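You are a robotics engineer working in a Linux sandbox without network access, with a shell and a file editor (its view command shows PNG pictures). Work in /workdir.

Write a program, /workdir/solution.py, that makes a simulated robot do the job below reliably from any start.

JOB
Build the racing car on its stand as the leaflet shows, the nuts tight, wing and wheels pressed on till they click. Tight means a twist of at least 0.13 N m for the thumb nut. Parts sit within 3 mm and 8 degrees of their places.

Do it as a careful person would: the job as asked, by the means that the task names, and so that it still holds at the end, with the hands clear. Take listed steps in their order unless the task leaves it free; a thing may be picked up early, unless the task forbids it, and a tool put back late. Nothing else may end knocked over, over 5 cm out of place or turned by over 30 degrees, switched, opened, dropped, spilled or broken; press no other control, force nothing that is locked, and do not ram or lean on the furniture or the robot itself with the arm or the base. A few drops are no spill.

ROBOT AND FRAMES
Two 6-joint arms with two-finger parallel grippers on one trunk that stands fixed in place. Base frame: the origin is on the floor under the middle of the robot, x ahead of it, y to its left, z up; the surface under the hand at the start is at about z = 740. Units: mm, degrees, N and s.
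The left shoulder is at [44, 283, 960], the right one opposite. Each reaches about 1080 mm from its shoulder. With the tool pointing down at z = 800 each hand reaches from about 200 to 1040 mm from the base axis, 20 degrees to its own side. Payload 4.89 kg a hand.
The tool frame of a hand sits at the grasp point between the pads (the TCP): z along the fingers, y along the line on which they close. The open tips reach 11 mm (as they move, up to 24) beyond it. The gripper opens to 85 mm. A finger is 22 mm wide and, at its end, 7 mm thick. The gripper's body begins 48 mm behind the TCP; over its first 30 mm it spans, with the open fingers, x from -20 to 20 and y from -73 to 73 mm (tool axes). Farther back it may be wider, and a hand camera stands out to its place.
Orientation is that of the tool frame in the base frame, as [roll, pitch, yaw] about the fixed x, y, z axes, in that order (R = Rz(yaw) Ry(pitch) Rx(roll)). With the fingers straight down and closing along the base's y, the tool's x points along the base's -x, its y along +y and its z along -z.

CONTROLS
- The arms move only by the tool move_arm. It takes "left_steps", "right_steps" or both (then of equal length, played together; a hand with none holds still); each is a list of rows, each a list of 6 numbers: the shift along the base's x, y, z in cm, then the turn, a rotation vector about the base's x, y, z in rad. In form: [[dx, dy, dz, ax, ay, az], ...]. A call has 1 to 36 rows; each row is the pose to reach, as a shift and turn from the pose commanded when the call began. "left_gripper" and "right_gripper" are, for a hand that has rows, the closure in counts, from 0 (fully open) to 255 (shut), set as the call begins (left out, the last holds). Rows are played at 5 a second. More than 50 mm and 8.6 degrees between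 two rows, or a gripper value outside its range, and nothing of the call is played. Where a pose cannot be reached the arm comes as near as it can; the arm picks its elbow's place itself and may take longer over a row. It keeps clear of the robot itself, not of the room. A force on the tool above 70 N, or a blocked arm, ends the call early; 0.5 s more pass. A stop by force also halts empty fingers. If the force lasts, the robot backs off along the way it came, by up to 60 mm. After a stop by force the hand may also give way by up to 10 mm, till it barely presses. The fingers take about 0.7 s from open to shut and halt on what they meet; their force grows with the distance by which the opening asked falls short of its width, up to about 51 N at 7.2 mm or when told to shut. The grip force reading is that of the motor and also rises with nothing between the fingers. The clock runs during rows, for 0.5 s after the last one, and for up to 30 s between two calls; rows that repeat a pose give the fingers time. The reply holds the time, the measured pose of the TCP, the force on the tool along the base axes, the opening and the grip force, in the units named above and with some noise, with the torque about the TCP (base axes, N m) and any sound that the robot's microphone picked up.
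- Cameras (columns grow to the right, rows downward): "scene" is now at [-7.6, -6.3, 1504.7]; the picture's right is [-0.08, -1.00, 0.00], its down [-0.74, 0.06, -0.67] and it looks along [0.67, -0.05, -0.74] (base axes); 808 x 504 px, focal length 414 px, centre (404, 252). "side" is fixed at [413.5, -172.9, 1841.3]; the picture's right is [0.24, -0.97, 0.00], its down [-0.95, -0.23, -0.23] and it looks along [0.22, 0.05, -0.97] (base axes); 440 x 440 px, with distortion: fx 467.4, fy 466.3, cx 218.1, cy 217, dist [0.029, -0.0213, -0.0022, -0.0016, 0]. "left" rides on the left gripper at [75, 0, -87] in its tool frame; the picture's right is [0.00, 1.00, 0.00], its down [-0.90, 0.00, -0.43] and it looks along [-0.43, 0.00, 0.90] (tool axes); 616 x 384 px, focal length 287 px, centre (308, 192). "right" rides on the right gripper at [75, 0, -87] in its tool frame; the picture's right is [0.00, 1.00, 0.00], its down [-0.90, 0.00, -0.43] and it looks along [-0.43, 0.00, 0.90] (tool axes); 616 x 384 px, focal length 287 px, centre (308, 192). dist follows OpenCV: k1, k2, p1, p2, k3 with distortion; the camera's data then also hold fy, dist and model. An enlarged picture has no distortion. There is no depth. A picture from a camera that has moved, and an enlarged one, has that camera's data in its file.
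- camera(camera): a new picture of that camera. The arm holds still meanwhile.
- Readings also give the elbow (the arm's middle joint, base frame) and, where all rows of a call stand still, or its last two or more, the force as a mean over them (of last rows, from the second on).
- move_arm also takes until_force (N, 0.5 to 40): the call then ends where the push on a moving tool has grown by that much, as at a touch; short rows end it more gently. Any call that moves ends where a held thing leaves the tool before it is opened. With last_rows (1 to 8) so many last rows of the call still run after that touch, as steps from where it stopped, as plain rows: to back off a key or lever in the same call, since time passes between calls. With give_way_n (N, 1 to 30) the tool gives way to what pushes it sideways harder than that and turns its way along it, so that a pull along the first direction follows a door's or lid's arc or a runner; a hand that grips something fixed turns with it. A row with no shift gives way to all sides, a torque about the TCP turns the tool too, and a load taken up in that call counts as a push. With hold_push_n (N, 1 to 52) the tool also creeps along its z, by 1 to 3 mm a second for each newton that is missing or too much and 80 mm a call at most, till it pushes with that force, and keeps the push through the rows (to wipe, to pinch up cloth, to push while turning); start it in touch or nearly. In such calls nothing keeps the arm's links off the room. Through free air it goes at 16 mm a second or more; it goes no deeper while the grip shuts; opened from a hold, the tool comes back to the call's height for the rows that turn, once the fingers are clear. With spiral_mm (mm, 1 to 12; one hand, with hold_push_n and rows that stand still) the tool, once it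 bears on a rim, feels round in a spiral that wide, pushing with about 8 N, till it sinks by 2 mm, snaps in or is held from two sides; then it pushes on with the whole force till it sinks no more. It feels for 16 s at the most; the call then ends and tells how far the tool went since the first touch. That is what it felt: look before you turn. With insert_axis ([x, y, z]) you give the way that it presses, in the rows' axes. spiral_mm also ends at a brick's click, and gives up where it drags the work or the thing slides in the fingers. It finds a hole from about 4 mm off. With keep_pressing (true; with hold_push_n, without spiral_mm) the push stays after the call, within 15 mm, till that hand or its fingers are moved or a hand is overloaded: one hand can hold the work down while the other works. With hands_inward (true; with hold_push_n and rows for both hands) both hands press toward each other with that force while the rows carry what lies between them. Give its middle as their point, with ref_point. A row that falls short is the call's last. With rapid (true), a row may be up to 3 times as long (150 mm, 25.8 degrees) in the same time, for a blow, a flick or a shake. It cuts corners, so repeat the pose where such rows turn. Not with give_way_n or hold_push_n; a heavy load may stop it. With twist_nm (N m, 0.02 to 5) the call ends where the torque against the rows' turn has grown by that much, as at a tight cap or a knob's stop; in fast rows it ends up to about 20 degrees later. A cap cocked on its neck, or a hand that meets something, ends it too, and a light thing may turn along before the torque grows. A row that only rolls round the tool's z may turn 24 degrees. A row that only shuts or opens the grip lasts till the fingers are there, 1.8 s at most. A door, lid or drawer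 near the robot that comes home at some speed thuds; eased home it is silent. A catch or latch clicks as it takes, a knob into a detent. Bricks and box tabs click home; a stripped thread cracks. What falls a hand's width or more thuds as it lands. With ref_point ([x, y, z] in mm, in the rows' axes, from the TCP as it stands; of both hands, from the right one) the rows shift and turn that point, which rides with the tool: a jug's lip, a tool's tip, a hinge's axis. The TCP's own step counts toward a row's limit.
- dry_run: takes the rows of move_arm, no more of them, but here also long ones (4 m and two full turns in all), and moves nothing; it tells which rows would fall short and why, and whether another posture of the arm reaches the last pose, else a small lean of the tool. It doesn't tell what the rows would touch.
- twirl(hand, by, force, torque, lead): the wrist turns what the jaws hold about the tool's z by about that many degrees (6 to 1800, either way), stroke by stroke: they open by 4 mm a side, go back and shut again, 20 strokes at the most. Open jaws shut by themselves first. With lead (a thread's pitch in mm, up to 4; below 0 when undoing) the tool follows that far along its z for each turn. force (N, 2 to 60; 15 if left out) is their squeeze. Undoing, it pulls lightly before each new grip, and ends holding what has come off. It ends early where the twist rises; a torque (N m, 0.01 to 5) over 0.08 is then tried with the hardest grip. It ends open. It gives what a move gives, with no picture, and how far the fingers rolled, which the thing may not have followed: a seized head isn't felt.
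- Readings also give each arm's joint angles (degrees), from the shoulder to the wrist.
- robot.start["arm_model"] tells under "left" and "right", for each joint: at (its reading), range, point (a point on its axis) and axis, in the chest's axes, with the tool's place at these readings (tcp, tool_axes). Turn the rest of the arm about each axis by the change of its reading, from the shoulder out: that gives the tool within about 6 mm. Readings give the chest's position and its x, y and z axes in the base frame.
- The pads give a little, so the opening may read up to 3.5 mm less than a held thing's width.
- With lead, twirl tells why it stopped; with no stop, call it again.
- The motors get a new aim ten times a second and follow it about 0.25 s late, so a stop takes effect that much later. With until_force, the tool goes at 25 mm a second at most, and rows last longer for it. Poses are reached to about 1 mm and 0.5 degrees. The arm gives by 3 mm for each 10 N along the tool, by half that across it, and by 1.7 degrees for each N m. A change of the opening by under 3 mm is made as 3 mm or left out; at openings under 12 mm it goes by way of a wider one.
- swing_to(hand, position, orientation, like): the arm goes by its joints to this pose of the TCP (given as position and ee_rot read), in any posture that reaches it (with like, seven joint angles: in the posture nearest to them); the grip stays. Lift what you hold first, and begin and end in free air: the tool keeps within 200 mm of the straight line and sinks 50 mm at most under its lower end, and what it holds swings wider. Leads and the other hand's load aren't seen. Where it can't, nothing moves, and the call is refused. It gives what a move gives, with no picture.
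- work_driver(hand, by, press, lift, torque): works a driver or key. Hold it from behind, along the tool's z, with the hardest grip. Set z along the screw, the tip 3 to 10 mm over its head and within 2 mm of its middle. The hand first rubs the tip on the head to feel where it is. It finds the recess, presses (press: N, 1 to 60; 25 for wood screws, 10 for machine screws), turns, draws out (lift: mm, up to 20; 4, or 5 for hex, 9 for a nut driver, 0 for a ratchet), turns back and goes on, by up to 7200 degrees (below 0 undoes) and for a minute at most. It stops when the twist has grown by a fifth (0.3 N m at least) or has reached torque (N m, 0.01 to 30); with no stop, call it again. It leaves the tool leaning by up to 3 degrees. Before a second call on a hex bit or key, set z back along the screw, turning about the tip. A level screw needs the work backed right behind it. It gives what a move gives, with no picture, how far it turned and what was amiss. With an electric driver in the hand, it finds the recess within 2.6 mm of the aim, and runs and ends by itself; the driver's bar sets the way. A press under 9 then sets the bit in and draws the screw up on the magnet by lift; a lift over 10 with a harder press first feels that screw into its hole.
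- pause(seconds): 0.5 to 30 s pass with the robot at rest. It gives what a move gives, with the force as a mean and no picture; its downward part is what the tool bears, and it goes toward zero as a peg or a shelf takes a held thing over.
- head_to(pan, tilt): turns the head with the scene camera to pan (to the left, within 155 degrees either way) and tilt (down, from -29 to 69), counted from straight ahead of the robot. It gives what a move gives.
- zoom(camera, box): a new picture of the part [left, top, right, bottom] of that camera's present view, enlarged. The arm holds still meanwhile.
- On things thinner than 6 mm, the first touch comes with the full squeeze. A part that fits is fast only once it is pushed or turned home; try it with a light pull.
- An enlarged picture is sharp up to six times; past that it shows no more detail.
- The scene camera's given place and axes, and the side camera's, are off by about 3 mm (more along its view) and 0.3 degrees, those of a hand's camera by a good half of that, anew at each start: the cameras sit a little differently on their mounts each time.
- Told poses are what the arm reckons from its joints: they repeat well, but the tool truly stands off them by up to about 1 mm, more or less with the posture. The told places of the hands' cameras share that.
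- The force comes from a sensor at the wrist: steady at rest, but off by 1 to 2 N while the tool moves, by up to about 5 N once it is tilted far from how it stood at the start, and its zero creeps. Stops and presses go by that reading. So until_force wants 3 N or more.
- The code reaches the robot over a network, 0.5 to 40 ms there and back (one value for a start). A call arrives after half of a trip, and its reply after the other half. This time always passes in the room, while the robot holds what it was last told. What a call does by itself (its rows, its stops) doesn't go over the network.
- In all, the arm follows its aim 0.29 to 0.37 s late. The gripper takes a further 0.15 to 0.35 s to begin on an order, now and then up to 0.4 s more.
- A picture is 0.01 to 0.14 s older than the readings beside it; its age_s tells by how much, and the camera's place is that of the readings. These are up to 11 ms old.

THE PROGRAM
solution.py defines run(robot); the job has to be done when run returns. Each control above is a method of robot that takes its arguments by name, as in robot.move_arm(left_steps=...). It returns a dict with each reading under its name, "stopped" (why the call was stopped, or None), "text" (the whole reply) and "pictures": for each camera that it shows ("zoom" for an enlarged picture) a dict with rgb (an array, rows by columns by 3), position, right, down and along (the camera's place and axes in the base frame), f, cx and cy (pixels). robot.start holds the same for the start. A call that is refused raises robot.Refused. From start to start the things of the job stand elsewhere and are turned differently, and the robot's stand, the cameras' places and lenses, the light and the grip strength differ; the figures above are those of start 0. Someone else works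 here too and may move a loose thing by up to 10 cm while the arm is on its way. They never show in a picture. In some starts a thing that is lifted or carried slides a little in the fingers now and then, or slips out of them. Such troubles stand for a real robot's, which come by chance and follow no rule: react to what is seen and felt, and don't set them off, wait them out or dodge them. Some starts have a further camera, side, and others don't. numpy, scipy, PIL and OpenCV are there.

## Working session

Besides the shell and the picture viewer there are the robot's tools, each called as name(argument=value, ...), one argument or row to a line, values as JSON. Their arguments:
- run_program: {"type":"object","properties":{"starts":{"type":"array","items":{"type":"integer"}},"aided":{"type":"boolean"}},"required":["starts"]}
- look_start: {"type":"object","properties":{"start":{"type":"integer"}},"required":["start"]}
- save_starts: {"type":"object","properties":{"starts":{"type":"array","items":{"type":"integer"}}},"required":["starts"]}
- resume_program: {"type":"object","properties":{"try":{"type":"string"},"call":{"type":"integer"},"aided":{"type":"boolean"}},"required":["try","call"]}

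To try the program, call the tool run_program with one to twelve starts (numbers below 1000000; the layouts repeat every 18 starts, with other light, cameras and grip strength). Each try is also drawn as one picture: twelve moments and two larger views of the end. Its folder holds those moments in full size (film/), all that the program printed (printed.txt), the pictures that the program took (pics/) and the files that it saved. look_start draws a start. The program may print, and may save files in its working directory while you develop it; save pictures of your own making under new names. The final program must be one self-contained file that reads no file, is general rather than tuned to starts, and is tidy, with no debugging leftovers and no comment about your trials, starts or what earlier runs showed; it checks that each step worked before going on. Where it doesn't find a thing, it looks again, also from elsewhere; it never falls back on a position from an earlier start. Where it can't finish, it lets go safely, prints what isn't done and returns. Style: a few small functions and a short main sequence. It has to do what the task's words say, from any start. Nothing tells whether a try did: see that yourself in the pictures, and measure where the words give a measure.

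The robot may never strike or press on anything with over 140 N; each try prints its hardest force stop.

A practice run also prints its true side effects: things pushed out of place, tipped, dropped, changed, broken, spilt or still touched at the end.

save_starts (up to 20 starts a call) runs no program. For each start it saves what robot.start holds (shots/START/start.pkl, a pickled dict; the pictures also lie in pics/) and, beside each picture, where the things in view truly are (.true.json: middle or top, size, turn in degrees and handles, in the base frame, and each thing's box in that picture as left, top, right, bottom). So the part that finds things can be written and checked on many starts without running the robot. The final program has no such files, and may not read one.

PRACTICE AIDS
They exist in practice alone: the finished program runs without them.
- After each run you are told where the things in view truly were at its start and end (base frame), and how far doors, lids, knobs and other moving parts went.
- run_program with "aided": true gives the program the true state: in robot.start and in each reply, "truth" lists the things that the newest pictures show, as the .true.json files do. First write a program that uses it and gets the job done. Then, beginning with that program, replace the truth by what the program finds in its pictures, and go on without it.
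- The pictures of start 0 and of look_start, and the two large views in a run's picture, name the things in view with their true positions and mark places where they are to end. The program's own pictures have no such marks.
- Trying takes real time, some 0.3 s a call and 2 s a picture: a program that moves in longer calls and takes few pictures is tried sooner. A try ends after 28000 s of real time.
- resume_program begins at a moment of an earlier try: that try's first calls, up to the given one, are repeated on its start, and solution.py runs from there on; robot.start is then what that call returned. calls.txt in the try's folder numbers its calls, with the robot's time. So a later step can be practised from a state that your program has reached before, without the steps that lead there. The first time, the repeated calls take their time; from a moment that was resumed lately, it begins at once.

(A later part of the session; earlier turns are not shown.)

```bash
cd /workdir/runs/025_start31 && grep -v 'spot\|  car\|  sq\|STATE' log.txt | cut -c1-210 | sed -n '40,200p'
```

```text
[159 262s]   hold 0.47 [ 0.05  0.19  0.01 -0.27 -0.25  0.17]
[164 270s]   left 0.37 [-0.54 -0.02  0.  ]
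[169 274s] SEAT servo True 3 0.74 [-0.   0.   0.5 -0.6 -0.3 -0. ] true-est [-0.1  0.7  0.3] yaw -90.0 tilt 0
[169 274s] plan motor seat ('right', 0, 0, array([ 0. ,  0. , 15.5]), array([736.,  60., 784.,  -0.])) 0.6s
[172 281s] last look motor True 0.80 [0.3 0.1] true-est [ 0.  -0.1 -0. ] yaw 147.0 tilt 0
[176 289s] picked motor 43.9
[180 294s]   hold 0.62 [-0.44 -0.03  0.33  0.15 -0.2  -0.06]
[184 302s]   left -0.18 [ 0.37 -0.05  0.  ]
[189 307s] SEAT motor True 3 0.73 [-0.  -0.4 -0.7 -0.6  0.5 -0.3] true-est [ 0.3 -0.3 -0.7] yaw 90.0 tilt 0
[189 307s] plan battery seat ('left', 0, 0, array([0., 0., 9.]), array([653.,  85., 783., 180.])) 0.4s
[193 317s] last look battery True 0.72 [0.4 0. ] true-est [-1.   1.3 -0. ] yaw 56.0 tilt 0
[197 325s] picked battery 34.1
[201 329s]   hold 0.79 [ 0.46 -0.02 -0.47  0.09  0.21  0.17]
[206 337s]   left 0.12 [0.34 0.18 0.  ]
[211 342s] SEAT battery True 3 0.77 [ 0.8 -0.   0.3  0.3 -0.4  0.2] true-est [-1.5 -0.  -1.3] yaw 90.0 tilt 0
[211 342s] plan strap seat ('left', 0, 0, array([0. , 0. , 5.5]), array([654.,  84., 806.,  -0.])) 0.4s
[214 346s] last look strap True 0.80 [0.5 0. ] true-est [-0.9 -0.2 -0.3] yaw -112.0 tilt 0
[218 354s] picked strap 12.0
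[222 358s]   hold 0.64 [ 0.02  0.02 -0.66 -0.   -0.84  0.02]
[227 366s]   left -0.19 [ 0.06 -0.52  0.  ]
[232 371s] SEAT strap True 3 0.71 [ 0.1 -0.7 -0.2  0.3 -0.7 -0.1] true-est [-0.6 -0.9 -1.6] yaw -90.0 tilt 0
[232 371s] plan thumb nut seat ('right', 0, 0, array([0. , 0. , 3.5]), array([595.,  84., 810.,  30.])) 0.6s
[236 381s] last look thumb nut True 0.62 [0.3 0.3] true-est [-0.2 -0.6 -0.4] yaw 60.0 tilt 0
[240 389s] picked thumb nut 18.0
[244 393s]   hold 0.52 [-0.01 -0.06  0.24  0.01 -0.4  -0.  ]
[249 400s]   left 4.4 [-0.02  0.65  0.  ]
[250 452s]    ! twirl ['fingers rolled: 720.0']
[252 506s]    ! twirl ['fingers rolled: 720.0']
[254 567s]    ! twirl ['fingers rolled: 690.0', 'stopped: the twist at the wrist rose to the torque asked for']
[259 572s] SEAT thumb nut True 3 0.46 [-0.2 -0.1  1.5  0.5 -1.2 -0.2] true-est [ 0.  -0.4  0.4] yaw 68.0 tilt 0
[259 572s] plan thumb nut seat ('right', 0, 0, array([0. , 0. , 3.5]), array([ 711.,   85.,  808., -150.])) 0.5s
[262 576s] last look thumb nut True 0.64 [0.2 0.3] true-est [ 0.3 -0.7 -0.4] yaw -32.0 tilt 0
[266 584s]    ! move_arm ['stopped in row 4 (right hand): the held thing left the tool; the commanded pose is now the measured one']
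[266 584s] TROUBLE Setback: the thumb nut slipped out of the fingers. ['fit', 'fetch', 'pick', 'draw_back', 'move', 'follow', 'check_load']
[270 588s] confirm thumb nut right True 0.78 [680.3 -59.4 752.9  11.6] moved [ 13. 180.] true-est [-1.3 -1.6 -0.5] yaw -31.0 tilt 0
[270 588s] plan thumb nut seat None 0.4s
[273 593s] plan thumb nut aside ('right', 0, 0, array([-0. ,  0. , 10.5]), array([ 487.,   60.,  753., -150.])) 8.3s
[276 606s] last look thumb nut True 0.62 [0.5 1.1] true-est [-1.  -1.2 -0.5] yaw -31.0 tilt 0
[280 615s] picked thumb nut 18.5
[283 619s]   hold 0.79 [-0.96 -0.03 -0.09  0.01 -0.35  0.  ]
[285 623s]   feel False goal-pose [-0.01 -0.06 -1.58] F [-0.1 -0.6  3. ]
[291 635s] confirm thumb nut left True 0.70 [488.3  58.4 752.9   1. ] moved [  2.1 151. ] true-est [-2.3  0.6 -0.5] yaw -28.0 tilt 0
[291 635s] plan thumb nut seat None 0.4s
[294 640s] plan thumb nut aside ('left', 0, 0, array([-0. ,  0. , 10.5]), array([ 507.,    0.,  753., -180.])) 5.0s
[297 650s] last look thumb nut True 0.58 [0.9 0.6] true-est [-1.7  1.3 -0.5] yaw -28.0 tilt 0
[301 658s] picked thumb nut 18.5
[304 662s]   hold 0.71 [-0.87 -0.02 -0.09 -0.   -0.35 -0.  ]
[306 665s]   feel True goal-pose [-0.12  0.04 -1.78] F [ 0.  -0.7  0.6]
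[311 672s] confirm thumb nut left True 0.74 [506.7  -1.3 752.9  10. ] moved [  1.5 170. ] true-est [-2.7  1.3 -0.5] yaw 0.0 tilt 0
[311 672s] plan thumb nut seat None 0.4s
[314 676s] plan thumb nut aside ('right', 0, 0, array([-0. ,  0. , 10.5]), array([ 487.,   60.,  753., -150.])) 5.4s
[317 687s] last look thumb nut True 0.61 [2.8 0.4] true-est [-1.  -1.  -0.5] yaw 0.0 tilt 0
[321 696s] picked thumb nut 18.5
[324 699s]   hold 0.78 [-0.71  0.   -0.06 -0.01 -0.4  -0.  ]
[326 702s]   feel True goal-pose [-0.15 -0.43 -1.86] F [ 0.6 -0.4  0.2]
[332 715s] confirm thumb nut left True 0.74 [488.2  59.2 752.9  -0.6] moved [  1.4 149.4] true-est [-2.2 -0.2 -0.5] yaw 5.0 tilt 0
[332 715s] plan thumb nut seat None 0.5s
[335 720s] plan thumb nut aside ('left', 0, 0, array([-0. ,  0. , 10.5]), array([ 507.,    0.,  753., -180.])) 5.9s
[338 730s] last look thumb nut True 0.59 [1.2 0.1] true-est [-1.6  0.9 -0.5] yaw 5.0 tilt 0
[342 739s] picked thumb nut 18.5
[345 743s]   hold 0.69 [-0.86 -0.01 -0.08  0.   -0.34 -0.  ]
[347 746s]   feel True goal-pose [-0.12  0.33 -1.47] F [-0.4  0.1 -0.2]
[349 750s] TROUBLE Setback: the thumb nut cannot be got at. ['fit', 'fetch']
[352 753s] confirm thumb nut left True 0.75 [506.8  -1.7 752.9  10.6] moved [  1.9 169.4] true-est [-2.8  1.7 -0.5] yaw 35.0 tilt 0
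[352 753s] plan thumb nut seat None 0.5s
[355 758s] plan thumb nut aside ('right', 0, 0, array([-0. ,  0. , 10.5]), array([ 487.,   60.,  753., -150.])) 6.0s
[358 769s] last look thumb nut True 0.60 [3.1 0.6] true-est [-1.  -0.8 -0.5] yaw 35.0 tilt 0
[362 778s] picked thumb nut 18.5
[365 781s]   hold 0.82 [-0.72  0.01 -0.06 -0.   -0.43 -0.  ]
[367 785s]   feel True goal-pose [ 0.34 -0.24 -1.46] F [ 0.7 -0.3  0. ]
[373 797s] confirm thumb nut left True 0.73 [487.9  58.3 752.9   0.6] moved [  2.  150.6] true-est [-2.9  0.7 -0.5] yaw 40.0 tilt 0
[373 797s] plan thumb nut seat None 0.5s
[376 802s] plan thumb nut aside ('left', 0, 0, array([-0. ,  0. , 10.5]), array([ 507.,    0.,  753., -180.])) 5.8s
[379 812s] last look thumb nut True 0.63 [1.2 0.2] true-est [-2.   1.5 -0.5] yaw 40.0 tilt 0
[383 821s] picked thumb nut 18.0
[386 825s]   hold 0.72 [-1.23 -0.12 -0.1   0.   -0.5   0.  ]
[388 828s]   feel True goal-pose [-0.24  0.04 -1.49] F [-0.9  0.   0.4]
[393 835s] confirm thumb nut left True 0.76 [506.6  -1.  752.9  -0. ] moved [  1.2 180. ] true-est [-2.6  1.  -0.5] yaw 71.0 tilt 0
[393 835s] plan thumb nut seat None 0.5s
[396 840s] plan thumb nut aside ('right', 0, 0, array([-0. ,  0. , 10.5]), array([ 487.,   60.,  753., -150.])) 5.9s
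[399 851s] last look thumb nut True 0.61 [2.8 0.7] true-est [-0.9 -1.4 -0.5] yaw 71.0 tilt 0
[403 859s] picked thumb nut 18.5
[406 863s]   hold 0.81 [-0.78 -0.03 -0.05 -0.01 -0.5   0.  ]
[408 866s]   feel True goal-pose [-0.22  0.25 -1.55] F [ 1.3 -1.   0.4]
[414 879s] confirm thumb nut left True 0.73 [488.8  57.7 752.9   0.9] moved [  3.  150.9] true-est [-2.8  0.3 -0.5] yaw 70.0 tilt 0
[414 879s] plan thumb nut seat None 0.5s
[417 883s] plan thumb nut aside ('left', 0, 0, array([-0. ,  0. , 10.5]), array([ 507.,    0.,  753., -180.])) 5.3s
[420 894s] last look thumb nut True 0.62 [1.4 0.3] true-est [-1.8  1.2 -0.5] yaw 70.0 tilt 0
[424 902s] picked thumb nut 18.5
[427 906s]   hold 0.69 [-0.98 -0.03 -0.07  0.   -0.4   0.  ]
[429 909s]   feel True goal-pose [ 0.4   0.25 -1.67] F [-0.6  0.3  0. ]
[431 913s] TROUBLE Setback: the thumb nut cannot be got at. ['fit', 'fetch']
[434 916s] confirm thumb nut left True 0.74 [506.1  -1.  752.9  11.8] moved [  1.6 168.2] true-est [-3.1  1.  -0.5] yaw 100.0 tilt 0
[434 916s] plan thumb nut seat None 0.5s
[437 921s] plan thumb nut aside ('right', 0, 0, array([-0. ,  0. , 10.5]), array([ 487.,   60.,  753., -150.])) 5.8s
[440 932s] last look thumb nut True 0.60 [2.4 1.1] true-est [-1.6 -0.8 -0.5] yaw 100.0 tilt 0
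[444 940s] picked thumb nut 18.0
[447 944s]   hold 0.70 [-1.97  0.01 -0.2   0.01 -0.58  0.  ]
[449 947s]   feel False goal-pose [-0.27  0.15 -0.59] F [ 0.4 -1.   0. ]
[455 960s] confirm thumb nut left True 0.72 [487.9  57.8 752.9  -1.3] moved [  2.4 148.7] true-est [-2.9  0.2 -0.5] yaw 104.0 tilt 0
[455 960s] plan thumb nut seat None 0.4s
[458 964s] plan thumb nut aside ('left', 0, 0, array([-0. ,  0. , 10.5]), array([ 507.,    0.,  753., -180.])) 5.0s
[461 974s] last look thumb nut True 0.59 [1.4 0.4] true-est [-1.6  0.8 -0.5] yaw 104.0 tilt 0
[465 982s] picked thumb nut 18.0
[466 985s]    ! move_arm ['stopped in row 10 (left hand): the held thing left the tool; the commanded pose is now the measured one']
[466 985s] TROUBLE Setback: the thumb nut slipped out of the fingers. ['fit', 'fetch', '<genexpr>', 'set_aside', 'put_down', 'travel', 'follow', 'check_load']
[469 988s] confirm thumb nut left True 0.78 [507.7  -1.9 752.9  11. ] moved [ 1.6 11.9] true-est [-2.7  1.9 -0.5] yaw 134.0 tilt 0
[469 988s] plan thumb nut seat None 0.4s
[472 993s] plan thumb nut aside ('right', 0, 0, array([-0. ,  0. , 10.5]), array([ 487.,   60.,  753., -150.])) 5.1s
[475 1003s] last look thumb nut True 0.61 [2.9 1.6] true-est [-1.1 -0.5 -0.5] yaw 134.0 tilt 0
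[479 1012s] picked thumb nut 18.0
[482 1015s]   hold 0.77 [-0.87  0.01 -0.06 -0.   -0.44 -0.  ]
[484 1018s]   feel True goal-pose [-0.52 -0.36 -1.36] F [ 1.3 -0.5  0.3]
[490 1031s] confirm thumb nut left True 0.76 [489.   58.6 752.9   0.9] moved [  2.3 150.9] true-est [-3.   0.4 -0.5] yaw 136.0 tilt 0
[490 1031s] plan thumb nut seat None 0.4s
[493 1035s] plan thumb nut aside ('left', 0, 0, array([-0. ,  0. , 10.5]), array([ 507.,    0.,  753., -180.])) 4.6s
[496 1045s] last look thumb nut True 0.59 [1.2 1.3] true-est [-2.   1.  -0.5] yaw 136.0 tilt 0
[500 1053s] picked thumb nut 18.0
[503 1057s]   hold 0.69 [-0.92 -0.05 -0.06 -0.   -0.39 -0.  ]
[505 1060s]   feel True goal-pose [-0.32  0.57 -1.76] F [-0.5  0.7 -0.3]
[510 1067s] confirm thumb nut left True 0.74 [507.   -1.7 752.9   9.4] moved [  1.8 170.6] true-est [-3.   1.7 -0.5] yaw 166.0 tilt 0
[510 1067s] plan thumb nut seat None 0.4s
[513 1072s] plan thumb nut aside ('right', 0, 0, array([-0. ,  0. , 10.5]), array([ 487.,   60.,  753., -150.])) 4.5s
[516 1082s] last look thumb nut True 0.61 [3.  0.1] true-est [-1.2 -0.7 -0.5] yaw 166.0 tilt 0
[520 1090s] picked thumb nut 18.5
[523 1093s]   hold 0.79 [-0.86 -0.05 -0.05  0.   -0.39 -0.  ]
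[525 1097s]   feel False goal-pose [-0.15 -0.68 -1.45] F [ 0.4 -0.7  3.3]
[531 1109s] confirm thumb nut left True 0.73 [488.5  59.  752.9   0.5] moved [  1.7 150.5] true-est [-2.5  1.  -0.5] yaw 171.0 tilt 0
[531 1109s] plan thumb nut seat None 0.5s
[534 1114s] plan thumb nut aside ('left', 0, 0, array([-0. ,  0. , 10.5]), array([ 507.,    0.,  753., -180.])) 4.9s
[537 1124s] last look thumb nut True 0.62 [1.1 0.5] true-est [-1.8  1.9 -0.5] yaw 171.0 tilt 0
[541 1132s] picked thumb nut 18.5
[544 1136s]   hold 0.70 [-0.85 -0.09 -0.09  0.01 -0.28  0.  ]
[546 1139s]   feel True goal-pose [-0.34 -0.09 -1.49] F [-1.3 -0.1 -0.2]
[548 1142s] TROUBLE Setback: the thumb nut cannot be got at. ['fit', 'fetch']
[551 1146s] confirm thumb nut left True 0.76 [506.5  -1.1 752.9  11.6] moved [  1.4 168.4] true-est [-2.5  2.1 -0.5] yaw -161.0 tilt 0
[551 1146s] plan thumb nut seat None 0.4s
[554 1150s] plan thumb nut aside ('right', 0, 0, array([-0. ,  0. , 10.5]), array([ 487.,   60.,  753., -150.])) 5.1s
[557 1161s] last look thumb nut True 0.63 [2.9 0. ] true-est [-1.  -0.3 -0.5] yaw -161.0 tilt 0
[561 1169s] picked thumb nut 18.5
[564 1173s]   hold 0.78 [-0.71 -0.05 -0.06  0.   -0.34  0.  ]
[566 1176s]   feel False goal-pose [-0.16 -0.55 -1.66] F [ 1.  -1.3  2.7]
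[572 1189s] confirm thumb nut left True 0.72 [488.9  59.  752.9   1.3] moved [  2.1 151.3] true-est [-2.9  1.  -0.5] yaw -158.0 tilt 0
[572 1189s] plan thumb nut seat None 0.4s
[575 1193s] plan thumb nut aside ('left', 0, 0, array([-0. ,  0. , 10.5]), array([ 507.,    0.,  753., -180.])) 4.6s
[578 1202s] last look thumb nut True 0.63 [1.4 0.5] true-est [-2.   2.  -0.5] yaw -158.0 tilt 0
[582 1211s] picked thumb nut 18.5
[585 1215s]   hold 0.69 [-0.6  -0.04 -0.05  0.   -0.45  0.  ]
[587 1218s]   feel True goal-pose [-0.18  0.16 -1.75] F [-1.6 -0.3  0.2]
[592 1225s] confirm thumb nut left True 0.75 [506.6  -1.4 752.9  11.6] moved [  1.6 168.4] true-est [-2.6  1.4 -0.5] yaw -131.0 tilt 0
[592 1225s] plan thumb nut seat None 0.4s
[595 1230s] plan thumb nut aside ('right', 0, 0, array([-0. ,  0. , 10.5]), array([ 487.,   60.,  753., -150.])) 4.5s
[598 1240s] last look thumb nut True 0.60 [2.7 0.6] true-est [-1.2 -0.9 -0.5] yaw -131.0 tilt 0
[602 1248s] picked thumb nut 18.5
[605 1251s]   hold 0.79 [-0.78 -0.05 -0.08  0.   -0.5   0.  ]
[607 1255s]   feel True goal-pose [-0.75 -0.18 -1.37] F [ 1.2 -0.4  0.3]
[613 1268s] confirm thumb nut left True 0.71 [489.1  58.7 752.9  -0.4] moved [  2.4 149.6] true-est [-3.1  0.3 -0.5] yaw -129.0 tilt 0
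[613 1268s] plan thumb nut seat None 0.4s
[616 1272s] plan thumb nut aside ('left', 0, 0, array([-0. ,  0. , 10.5]), array([ 507.,    0.,  753., -180.])) 4.6s
[619 1281s] last look thumb nut True 0.58 [1.2 0.2] true-est [-2.3  1.2 -0.5] yaw -129.0 tilt 0
[623 1290s] picked thumb nut 18.5
```

```bash
cd /workdir/dev && cat pic.py lib.py && python3 pic.py 025_start31 3 1.0 262 270 276 291 297 311
```

```text
"""pic.py RUN COLS SCALE n1 n2 ...: the logged pictures of these calls"""
import sys,pickle,glob,cv2,numpy as np
L=pickle.load(open(glob.glob(f'/workdir/runs/{sys.argv[1]}*/log.pkl')[0],'rb')); ims=[]; s=float(sys.argv[3]); c=int(sys.argv[2])
for n in map(int,sys.argv[4:]):
    while not L[n][2]['pictures']: n-=1
    p=list(L[n][2]['pictures'].values())[0]; im=cv2.imdecode(np.frombuffer(p['rgb'],np.uint8),1)[...,::-1]
    im=cv2.resize(((im/255.)**.7*255).astype(np.uint8),(int(616*s),int(384*s)),interpolation=cv2.INTER_AREA); cv2.putText(im,str(n),(3,14),0,.5,(0,255,255),1); ims.append(im)
while len(ims)%c: ims.append(ims[0]*0)
cv2.imwrite('/tmp/a.png',np.vstack([np.hstack(ims[k:k+c]) for k in range(0,len(ims),c)]))
"""loads src files (letters) into this namespace + helpers for logged pictures"""
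import glob as _g, os as _o, pickle, sys, time
for _f in sorted(_g.glob('/workdir/src/?_*.py')): exec(compile(open(_f).read(),_f,'exec'))
np.set_printoptions(suppress=True,linewidth=170,precision=2)
def log(s): return pickle.load(open(sorted(_g.glob(f'/workdir/runs/0[01][019]_start{s}/log.pkl'))[-1],'rb'))
def overlay(view,things,gamma=.7,scale=1):
    im=np.ascontiguousarray((np.clip(view.rgb/255.,0,1)**gamma*255).astype(np.uint8)[...,::-1])
    if scale!=1: im=cv2.resize(im,None,fx=scale,fy=scale,interpolation=cv2.INTER_CUBIC if scale>1 else cv2.INTER_AREA)
    for model,pose in things:
        for u,v in (view.pixels(view.local(pose,view.visible(model,pose,3000)[:,:3]))+.5)*scale-.5: cv2.circle(im,(int(u*16),int(v*16)),9,(0,255,0),-1,cv2.LINE_AA,4)
    return im
def sheet(ims,cols,path='/tmp/a.png'):
    ims=list(ims); h=max(i.shape[0] for i in ims); w=max(i.shape[1] for i in ims); ims=[np.pad(i,((0,h-i.shape[0]),(0,w-i.shape[1]),(0,0))) for i in ims]
    while len(ims)%cols: ims.append(ims[0]*0)
    cv2.imwrite(path,np.vstack([np.hstack(ims[k:k+cols]) for k in range(0,len(ims),cols)]))
def six(T): return np.r_[T[:3,3],np.degrees(Rotation.from_matrix(T[:3,:3]).as_rotvec())]
def xyzh(T): return np.r_[T[:3,3],heading(T)]
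PAL=dict(wood=(90,130,160),yellow=(0,255,255),orange=(0,128,255),red=(0,0,255),pink=(200,100,255),purple=(200,0,140),blue=(255,60,0),green=(0,200,0),white=(255,255,255),grey=(130,130,130),dark=(0,0,0))
def classes(view):
    im=np.zeros((*view.rgb.shape[:2],3),np.uint8); im[:]=(200,200,0)
    for k,c in PAL.items(): im[coloured(view.rgb,k)]=c
    return im
TR={'finned controller':(CONTROLLER,'red',180,90,0),'small receiver':(RECEIVER,'yellow',360,90,0),'steering servo':(SERVO,'purple',360,90,3),'car motor':(MOTOR,'green',180,90,0),'car battery':(BATTERY,'blue',180,90,0),'battery strap':(STRAP,'orange',180,90,0),'thumb nut':(NUT,'yellow',10,0,0),'aerial tube':(AERIAL,'pink',10,0,0),'rear wing':(WING,'white',360,90,-6),'front bumper':(BUMPER,'grey',180,90,0),'racing wheel':(WHEEL,'dark',360,180,0)}
def truths(L):
    T=[]
    for p in L:
        for t in p['truth'] or []:
            if t['name'] in TR and not any(n==t['name'] and np.linalg.norm(P[:2,3]-t['centre'][:2])<15 for n,P in T):
                _,_,_,dy,dx=TR[t['name']]; z={'racing wheel':776,'aerial tube':748}.get(t['name'],740)
                T.append((t['name'],shift(*t['centre'][:2],z)@turn('z',t['yaw']+dy)@shift(dx)))
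    return T
```

View /tmp/a.png

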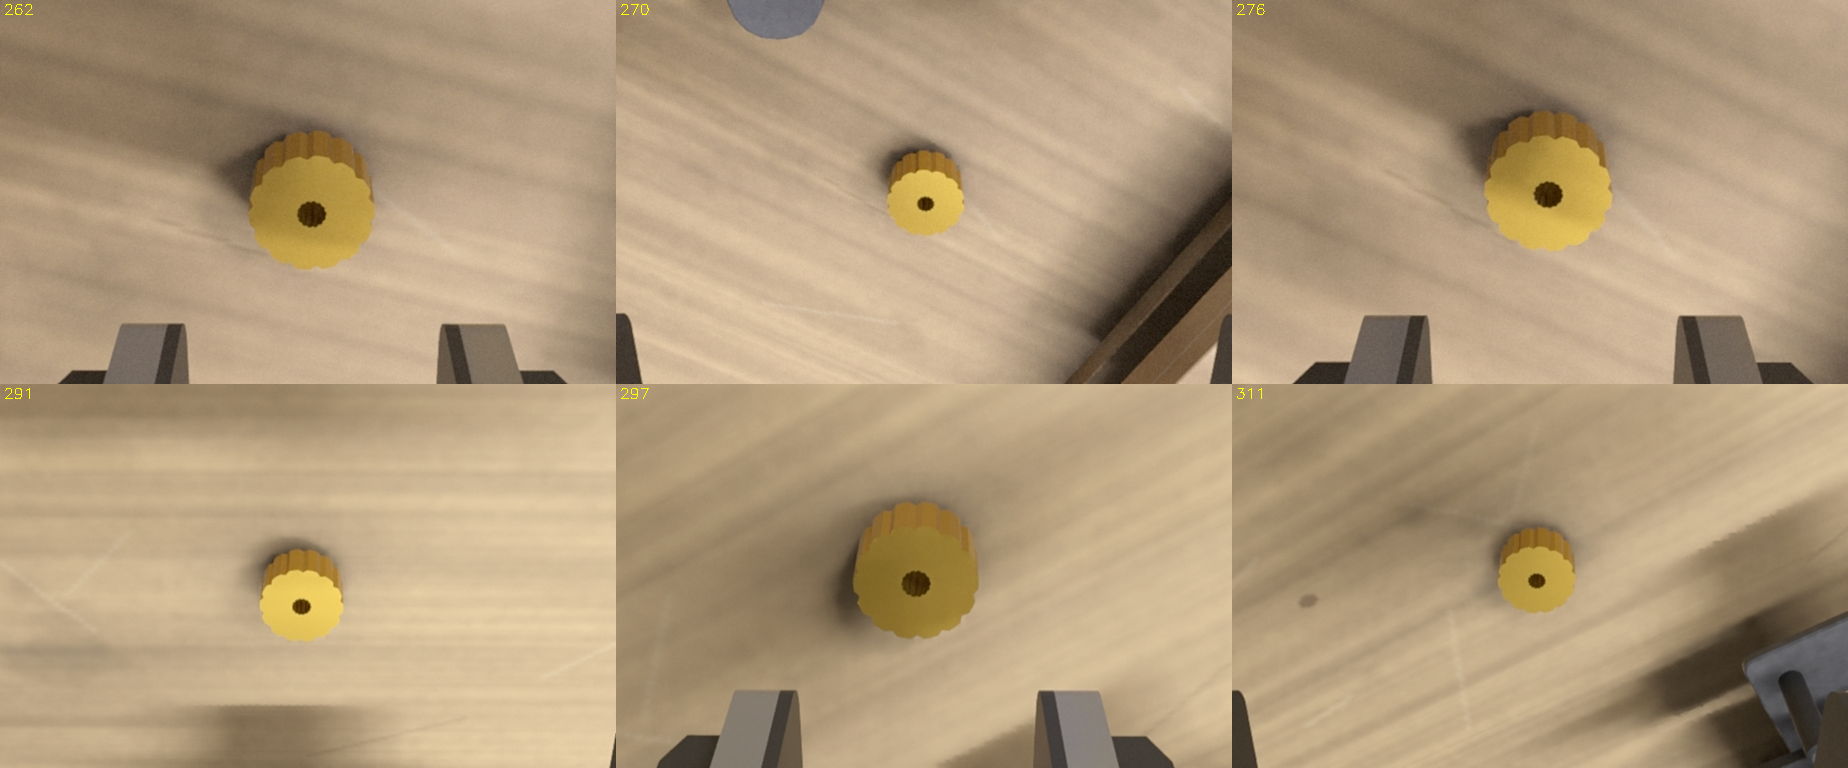

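```bash
cd /workdir/dev && cat x1.py; cat tr.py calls.py jumps.py; python3 jumps.py 016_start9 016_start3 025_start21 025_start25 025_start18 025_start31; tail -30 ../runs/031_start9/log.txt | cut -c1-220
```

```text
_lg = let_go
def let_go(bench, hand):
    if hand.load.kind is not bumper: return _lg(bench, hand)
    R = bench.robot; other = bench.other(hand)
    hand.look(); _p('idle', hand.idle_force, 'now', hand.force)
    P = apply(bench.car.pose, (-118, -40, 62))
    tool = turn('y', -50) @ DOWN
    eye = P - (tool @ CAMERA)[:3, 2] * 230 + (0, 40, 0)
    tool = shift(*eye - (tool @ CAMERA)[:3, 3]) @ tool
    for cand in [turn('z', a) @ turn('y', b) @ DOWN for a in (-20, -40, -60) for b in (-45, -35)]:
        eye = P - (cand @ CAMERA)[:3, 2] * 260
        cand = shift(*eye - (cand @ CAMERA)[:3, 3]) @ cand
        try:
            other.follow(route(bench, other, cand, WIDEST), WIDEST); break
        except Trouble as t: _p('no', t)
    def both(tag):
        hand.look(around(P, 30)); other.look(around(P, 45)); _p(tag, hand.pose[:3, 3], hand.opening, 'F', hand.force - hand.idle_force, [(t['name'], t['centre'], t.get('yaw'), t.get('tilt')) for t in _S.truth if t['name'] in ('front bumper', 'car chassis')])
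    both('held')
    hand.load = None
    hand.grip(24); both('open24')
    for k in range(4):
        hand.move(shift(z=2) @ hand.aim); both(f'up{2*k+2}')
    for k in range(5):
        hand.move(shift(z=4) @ hand.aim); both(f'up')
    raise SystemExit('done')
"""tr.py RUN a b names..: truth in the logged pictures"""
import sys,pickle,glob
L=pickle.load(open(glob.glob(f'/workdir/runs/{sys.argv[1]}*/log.pkl')[0],'rb'))
for n in range(int(sys.argv[2]),min(len(L),int(sys.argv[3])+1)):
    if L[n][0]=='camera': print(n,[(t['name'].split()[-1],[round(x) for x in t['centre']],t.get('yaw'),t.get('tilt')) for t in L[n][2].get('truth') or [] if any(k in t['name'] for k in sys.argv[4:])])
"""calls.py RUN a b: the logged calls"""
import sys,pickle,glob,numpy as np
np.set_printoptions(suppress=True,linewidth=200,precision=2)
L=pickle.load(open(glob.glob(f'/workdir/runs/{sys.argv[1]}*/log.pkl')[0],'rb'))
for n in range(int(sys.argv[2]),min(len(L),int(sys.argv[3])+1)):
    name,a,r=L[n]
    if name in('camera','zoom'): continue
    sides=[s for s in('left','right') if s+'_steps' in a or a.get('hand')==s] or sys.argv[4:]
    print(n,name,r.get('t'),{k:(len(v),np.round(v[-1],2).tolist()) if 'steps' in k else v for k,v in a.items()},r['stopped'] or '')
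    for s in sides: print('     ',s[0],r[s+'_position'],r[s+'_ee_rot'],'F',r.get(s+'_mean force',r[s+'_contact_force']),'T',r[s+'_wrist_torque'],'w',r[s+'_opening'],'j7',r[s+'_joint angles'][6])
"""jumps.py RUN..: things whose truth jumps while no hand is near"""
import pickle,numpy as np,sys,glob
for run in sys.argv[1:]:
  for f in sorted(glob.glob(f'/workdir/runs/{run}*/log.pkl')):
    L=pickle.load(open(f,'rb')); last={}; hands=None; print(f)
    for n,(name,a,r) in enumerate(L):
        prev=hands
        if r.get('left_position') is not None: hands=np.array([r['left_position'],r['right_position']])
        now={}
        for t in r.get('truth') or []: now.setdefault(t['name'],[]).append(np.array(t['centre']))
            if k in last and len(v)==len(last[k][0]) and prev is not None and last[k][1]==n-1:
                for c in v:
                    d=[np.linalg.norm(c-o) for o in last[k][0]]; o=last[k][0][int(np.argmin(d))]
                    if min(d)>3.5 and min(np.linalg.norm(prev-o,axis=1).min(),np.linalg.norm(hands-c,axis=1).min())>48 and 'wheel' not in k and 'nut' not in k and (o[2]<770 or 'bumper' in k) and 'aerial' not in k:
                        print('  ',n,r.get('t'),k,o,'->',c,'hands',np.linalg.norm(prev-o,axis=1).round(),np.linalg.norm(hands-o,axis=1).round(),[x for x in a if 'steps' in x or 'grip' in x],r.get('heard') or '')
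            last[k]=(v,n)
/workdir/runs/016_start9/log.pkl
   587 1325.3 front bumper [557. -90. 748.] -> [ 537. -147.  748.] hands [722.  75.] [722.  19.] ['right_steps'] 
/workdir/runs/016_start3/log.pkl
/workdir/runs/025_start21/log.pkl
   381 856.4 front bumper [ 676. -146.  749.] -> [ 675. -146.  804.] hands [802.  49.] [802.  91.] ['right_steps'] 
   382 859.5 front bumper [ 675. -146.  804.] -> [487. -42. 827.] hands [779.  49.] [779. 204.] ['right_steps'] 
   386 862.1 front bumper [487. -42. 827.] -> [487. -42. 818.] hands [631.  49.] [631.  44.] ['right_steps'] 
   390 867.0 front bumper [487. -41. 818.] -> [487. -41. 814.] hands [634.  49.] [634.  47.] ['right_steps'] 
   391 868.4 front bumper [487. -41. 814.] -> [487. -41. 823.] hands [636.  49.] [636.  54.] ['right_steps'] 
   395 871.0 front bumper [487. -41. 823.] -> [486. -41. 818.] hands [632.  49.] [632.  46.] ['right_steps'] 
   399 876.9 front bumper [486. -41. 818.] -> [486. -41. 810.] hands [634.  48.] [634.  45.] ['right_steps'] 
   400 878.9 front bumper [486. -41. 810.] -> [488. -41. 807.] hands [637.  49.] [637.  49.] ['right_steps', 'right_gripper'] 
   401 880.4 front bumper [488. -41. 807.] -> [486. -40. 791.] hands [639.  50.] [639.  93.] ['right_steps'] 
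   549 1091.7 front bumper [483. -41. 792.] -> [483. -44. 795.] hands [96. 75.] [95. 75.] ['right_steps', 'left_steps'] 
   550 1092.9 front bumper [483. -44. 795.] -> [486. -48. 796.] hands [97. 72.] [98. 71.] ['right_steps', 'left_steps'] 
   611 1183.9 front bumper [486. -47. 796.] -> [492. -46. 796.] hands [650. 122.] [650. 128.] ['right_steps'] 
/workdir/runs/025_start25/log.pkl
   418 948.9 front bumper [ 487. -150.  749.] -> [ 487. -150.  804.] hands [762.  50.] [762.  91.] ['right_steps'] 
   419 954.5 front bumper [ 487. -150.  804.] -> [539. -91. 826.] hands [738.  50.] [738.  73.] ['right_steps'] 
   423 957.3 front bumper [539. -91. 826.] -> [539. -92. 818.] hands [684.  50.] [684.  47.] ['right_steps'] 
   424 960.0 front bumper [539. -92. 818.] -> [538. -92. 808.] hands [688.  50.] [688.  45.] ['right_steps'] 
   425 962.1 front bumper [538. -92. 808.] -> [542. -91. 791.] hands [692.  50.] [692.  50.] ['right_steps', 'right_gripper'] 
/workdir/runs/025_start18/log.pkl
   41 76.7 propeller duct [ 645. -492.  754.] -> [ 765. -492.  754.] hands [1097.  246.] [1097.  236.] ['right_steps', 'right_gripper'] 
/workdir/runs/025_start31/log.pkl
   128 213.6 propeller duct [ 595. -458.  754.] -> [ 595. -342.  754.] hands [1055.  403.] [1055.  257.] ['right_steps', 'right_gripper'] tail: cannot open '../runs/031_start9/log.txt' for reading: No such file or directory
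```

```bash
cd /workdir/runs && ls 031_start9 030_start9 027_start9; tail -12 031_start9/printed.txt | cut -c1-260; tail -15 030_start9/printed.txt | cut -c1-260;  tail -15 027_start9/printed.txt | cut -c1-260; cat ../solution.py | tail -60
```

```text
027_start9:
calls.txt
film
film.png
printed.txt
solution.py

030_start9:
calls.txt
film
film.png
printed.txt
solution.py

031_start9:
calls.txt
film
film.png
printed.txt
solution.py
1 free [([591.0, 8.0, 791.0], 90.0, 0)] [0.2, 0.5, -0.9] [0.7, -0.3, -0.1] [619.7, -61.2, 809.1] [179.8, -0.7, -89.8]
2 free [([591.0, 8.0, 791.0], 90.0, 0)] [0.6, 0.4, -1.1] [0.6, -0.4, 0.1] [619.7, -61.2, 809.1] [179.8, -0.7, -89.8]
3 ('near', 0) [([591.0, 8.0, 791.0], 90.0, 0)] [0.4, 0.7, -1.1] [0.6, 0.2, 0.0] [619.7, -62.3, 809.0] [179.8, -0.7, -89.8]
20 ('near', 17) [([591.0, 8.0, 791.0], 90.0, 0)] [0.0, 0.5, -1.1] [0.6, -0.5, -0.2] [619.8, -60.9, 809.0] [-179.9, -1.2, -89.5]
40 ('near', 37) [([591.0, 8.0, 791.0], 90.0, 0)] [0.1, 0.3, -0.9] [1.0, -0.3, 0.0] [619.4, -61.7, 808.8] [179.5, -0.7, -90.3]
60 ('near', 57) [([591.0, 8.0, 791.0], 90.0, 0)] [0.2, 0.3, -1.1] [0.4, -0.1, 0.1] [620.0, -62.5, 808.9] [179.9, -0.6, -89.9]
63 up [([591.0, 8.0, 791.0], 90.0, 0)] [-0.5, 0.5, -1.5] [0.5, -0.5, -0.3] [619.7, -52.2, 898.6] [-179.8, -1.0, -89.8]
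64 ('far', 0, -1) [([591.0, 8.0, 791.0], 90.0, 0)] [-1.1, 7.1, -0.9] [0.9, -0.4, -0.2] [619.7, -52.1, 898.4] [-179.8, -1.0, -89.8]
65 ('far', 0, -5) [([594.0, 1.0, 794.0], 91.0, 0)] [2.0, 18.3, 1.1] [0.6, -0.3, 0.0] [619.7, -51.9, 898.4] [-179.8, -1.0, -89.8]
1 ('A', 0, 2.5) [([591.0, 8.0, 791.0], 90.0, 0)] [0.2, 19.9, -2.7] [0.2, -20.0, -0.8] [620.2, -60.8, 807.8]
2 ('A', 0, 4.5) [([591.0, 8.0, 792.0], 90.0, 0)] [2.9, 13.4, -4.5] [0.3, -14.1, -0.4] [620.4, -61.1, 808.1]
1 ('A', 0, 2.5) [([591.0, 8.0, 791.0], 90.0, 0)] [0.2, 19.9, -2.7] [0.2, -20.0, -0.8] [620.2, -60.8, 807.8]
2 ('A', 0, 4.5) [([591.0, 8.0, 792.0], 90.0, 0)] [2.9, 13.4, -4.5] [0.3, -14.1, -0.4] [620.4, -61.1, 808.1]
3 ('A', 0, 6.5) [([594.0, 1.0, 794.0], 91.0, 0)] [0.4, 7.5, -3.1] [0.2, -7.7, -0.1] [620.2, -61.1, 808.2]
8 ('A', 1, 6.6) 1107.3 [([594.0, 15.0, 795.0], 91.0, 0)] [1.4, 8.3, -3.0] [2.2, -5.1, -1.3] [179.9, -1.1, -89.7] [619.9, -61.0, 808.1]
import pickle, numpy as np, time
def run(robot):
    rng=np.random.default_rng(int(time.time())); n=[0]; hist=[]
    def show(tag,r):
        n[0]+=1
        t=[(t['centre'],t.get('yaw'),t.get('tilt')) for t in r.get('truth') or [] if 'bumper' in t['name']]
        bad=t and (abs(t[0][0][1]-8)>4.5 or t[0][0][2]>793.5)
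        hist.append(f"{n[0]} {tag} {t} {r.get('left_contact_force')} {r.get('right_contact_force')} {r['right_position']} {r['right_ee_rot']}")
        if bad: print(*hist[-3:],sep='\n'); raise StopIteration
        if n[0]<4 or n[0]%20==0: print(hist[-1])
    off=np.zeros((2,6))
    def go(tag,l,r,rows=6,**o):
        nonlocal off
        new=np.array([l,r],float); step=new-off; off=new
        k=np.array([.1,.1,.1,np.pi/180,np.pi/180,np.pi/180]); f=np.arange(1,rows+1)/rows
        show(tag,robot.move_arm(left_steps=[(step[0]*k*x).tolist() for x in f],right_steps=[(step[1]*k*x).tolist() for x in f],**o))
    try:
        go('free',[0,14,0,0,0,0],[0,-9,0,0,0,0],2,right_gripper=60)
        go('free',[0,14,0,0,0,0],[0,-9,0,0,0,0],4)
        for cycle in range(60):
            j=rng.normal(0,1,6)*[.4,.5,.5,.7,.4,.6]
            go(('near',cycle),[0,14,0,0,0,0],j+[0,-9,0,0,0,0])
        go('up',[0,14,0,0,0,0],[0,0,90,0,0,0])
        for cycle in range(12):
            for u in (-1,-5,-1,4):
                j=rng.normal(0,1,6)*[.8,0,.8,.25,.15,.15]
                go(('far',cycle,u),j+[0,8+u,-.5,0,0,0],[0,0,90,0,0,0])
        print('no event')
    except StopIteration: pass
```

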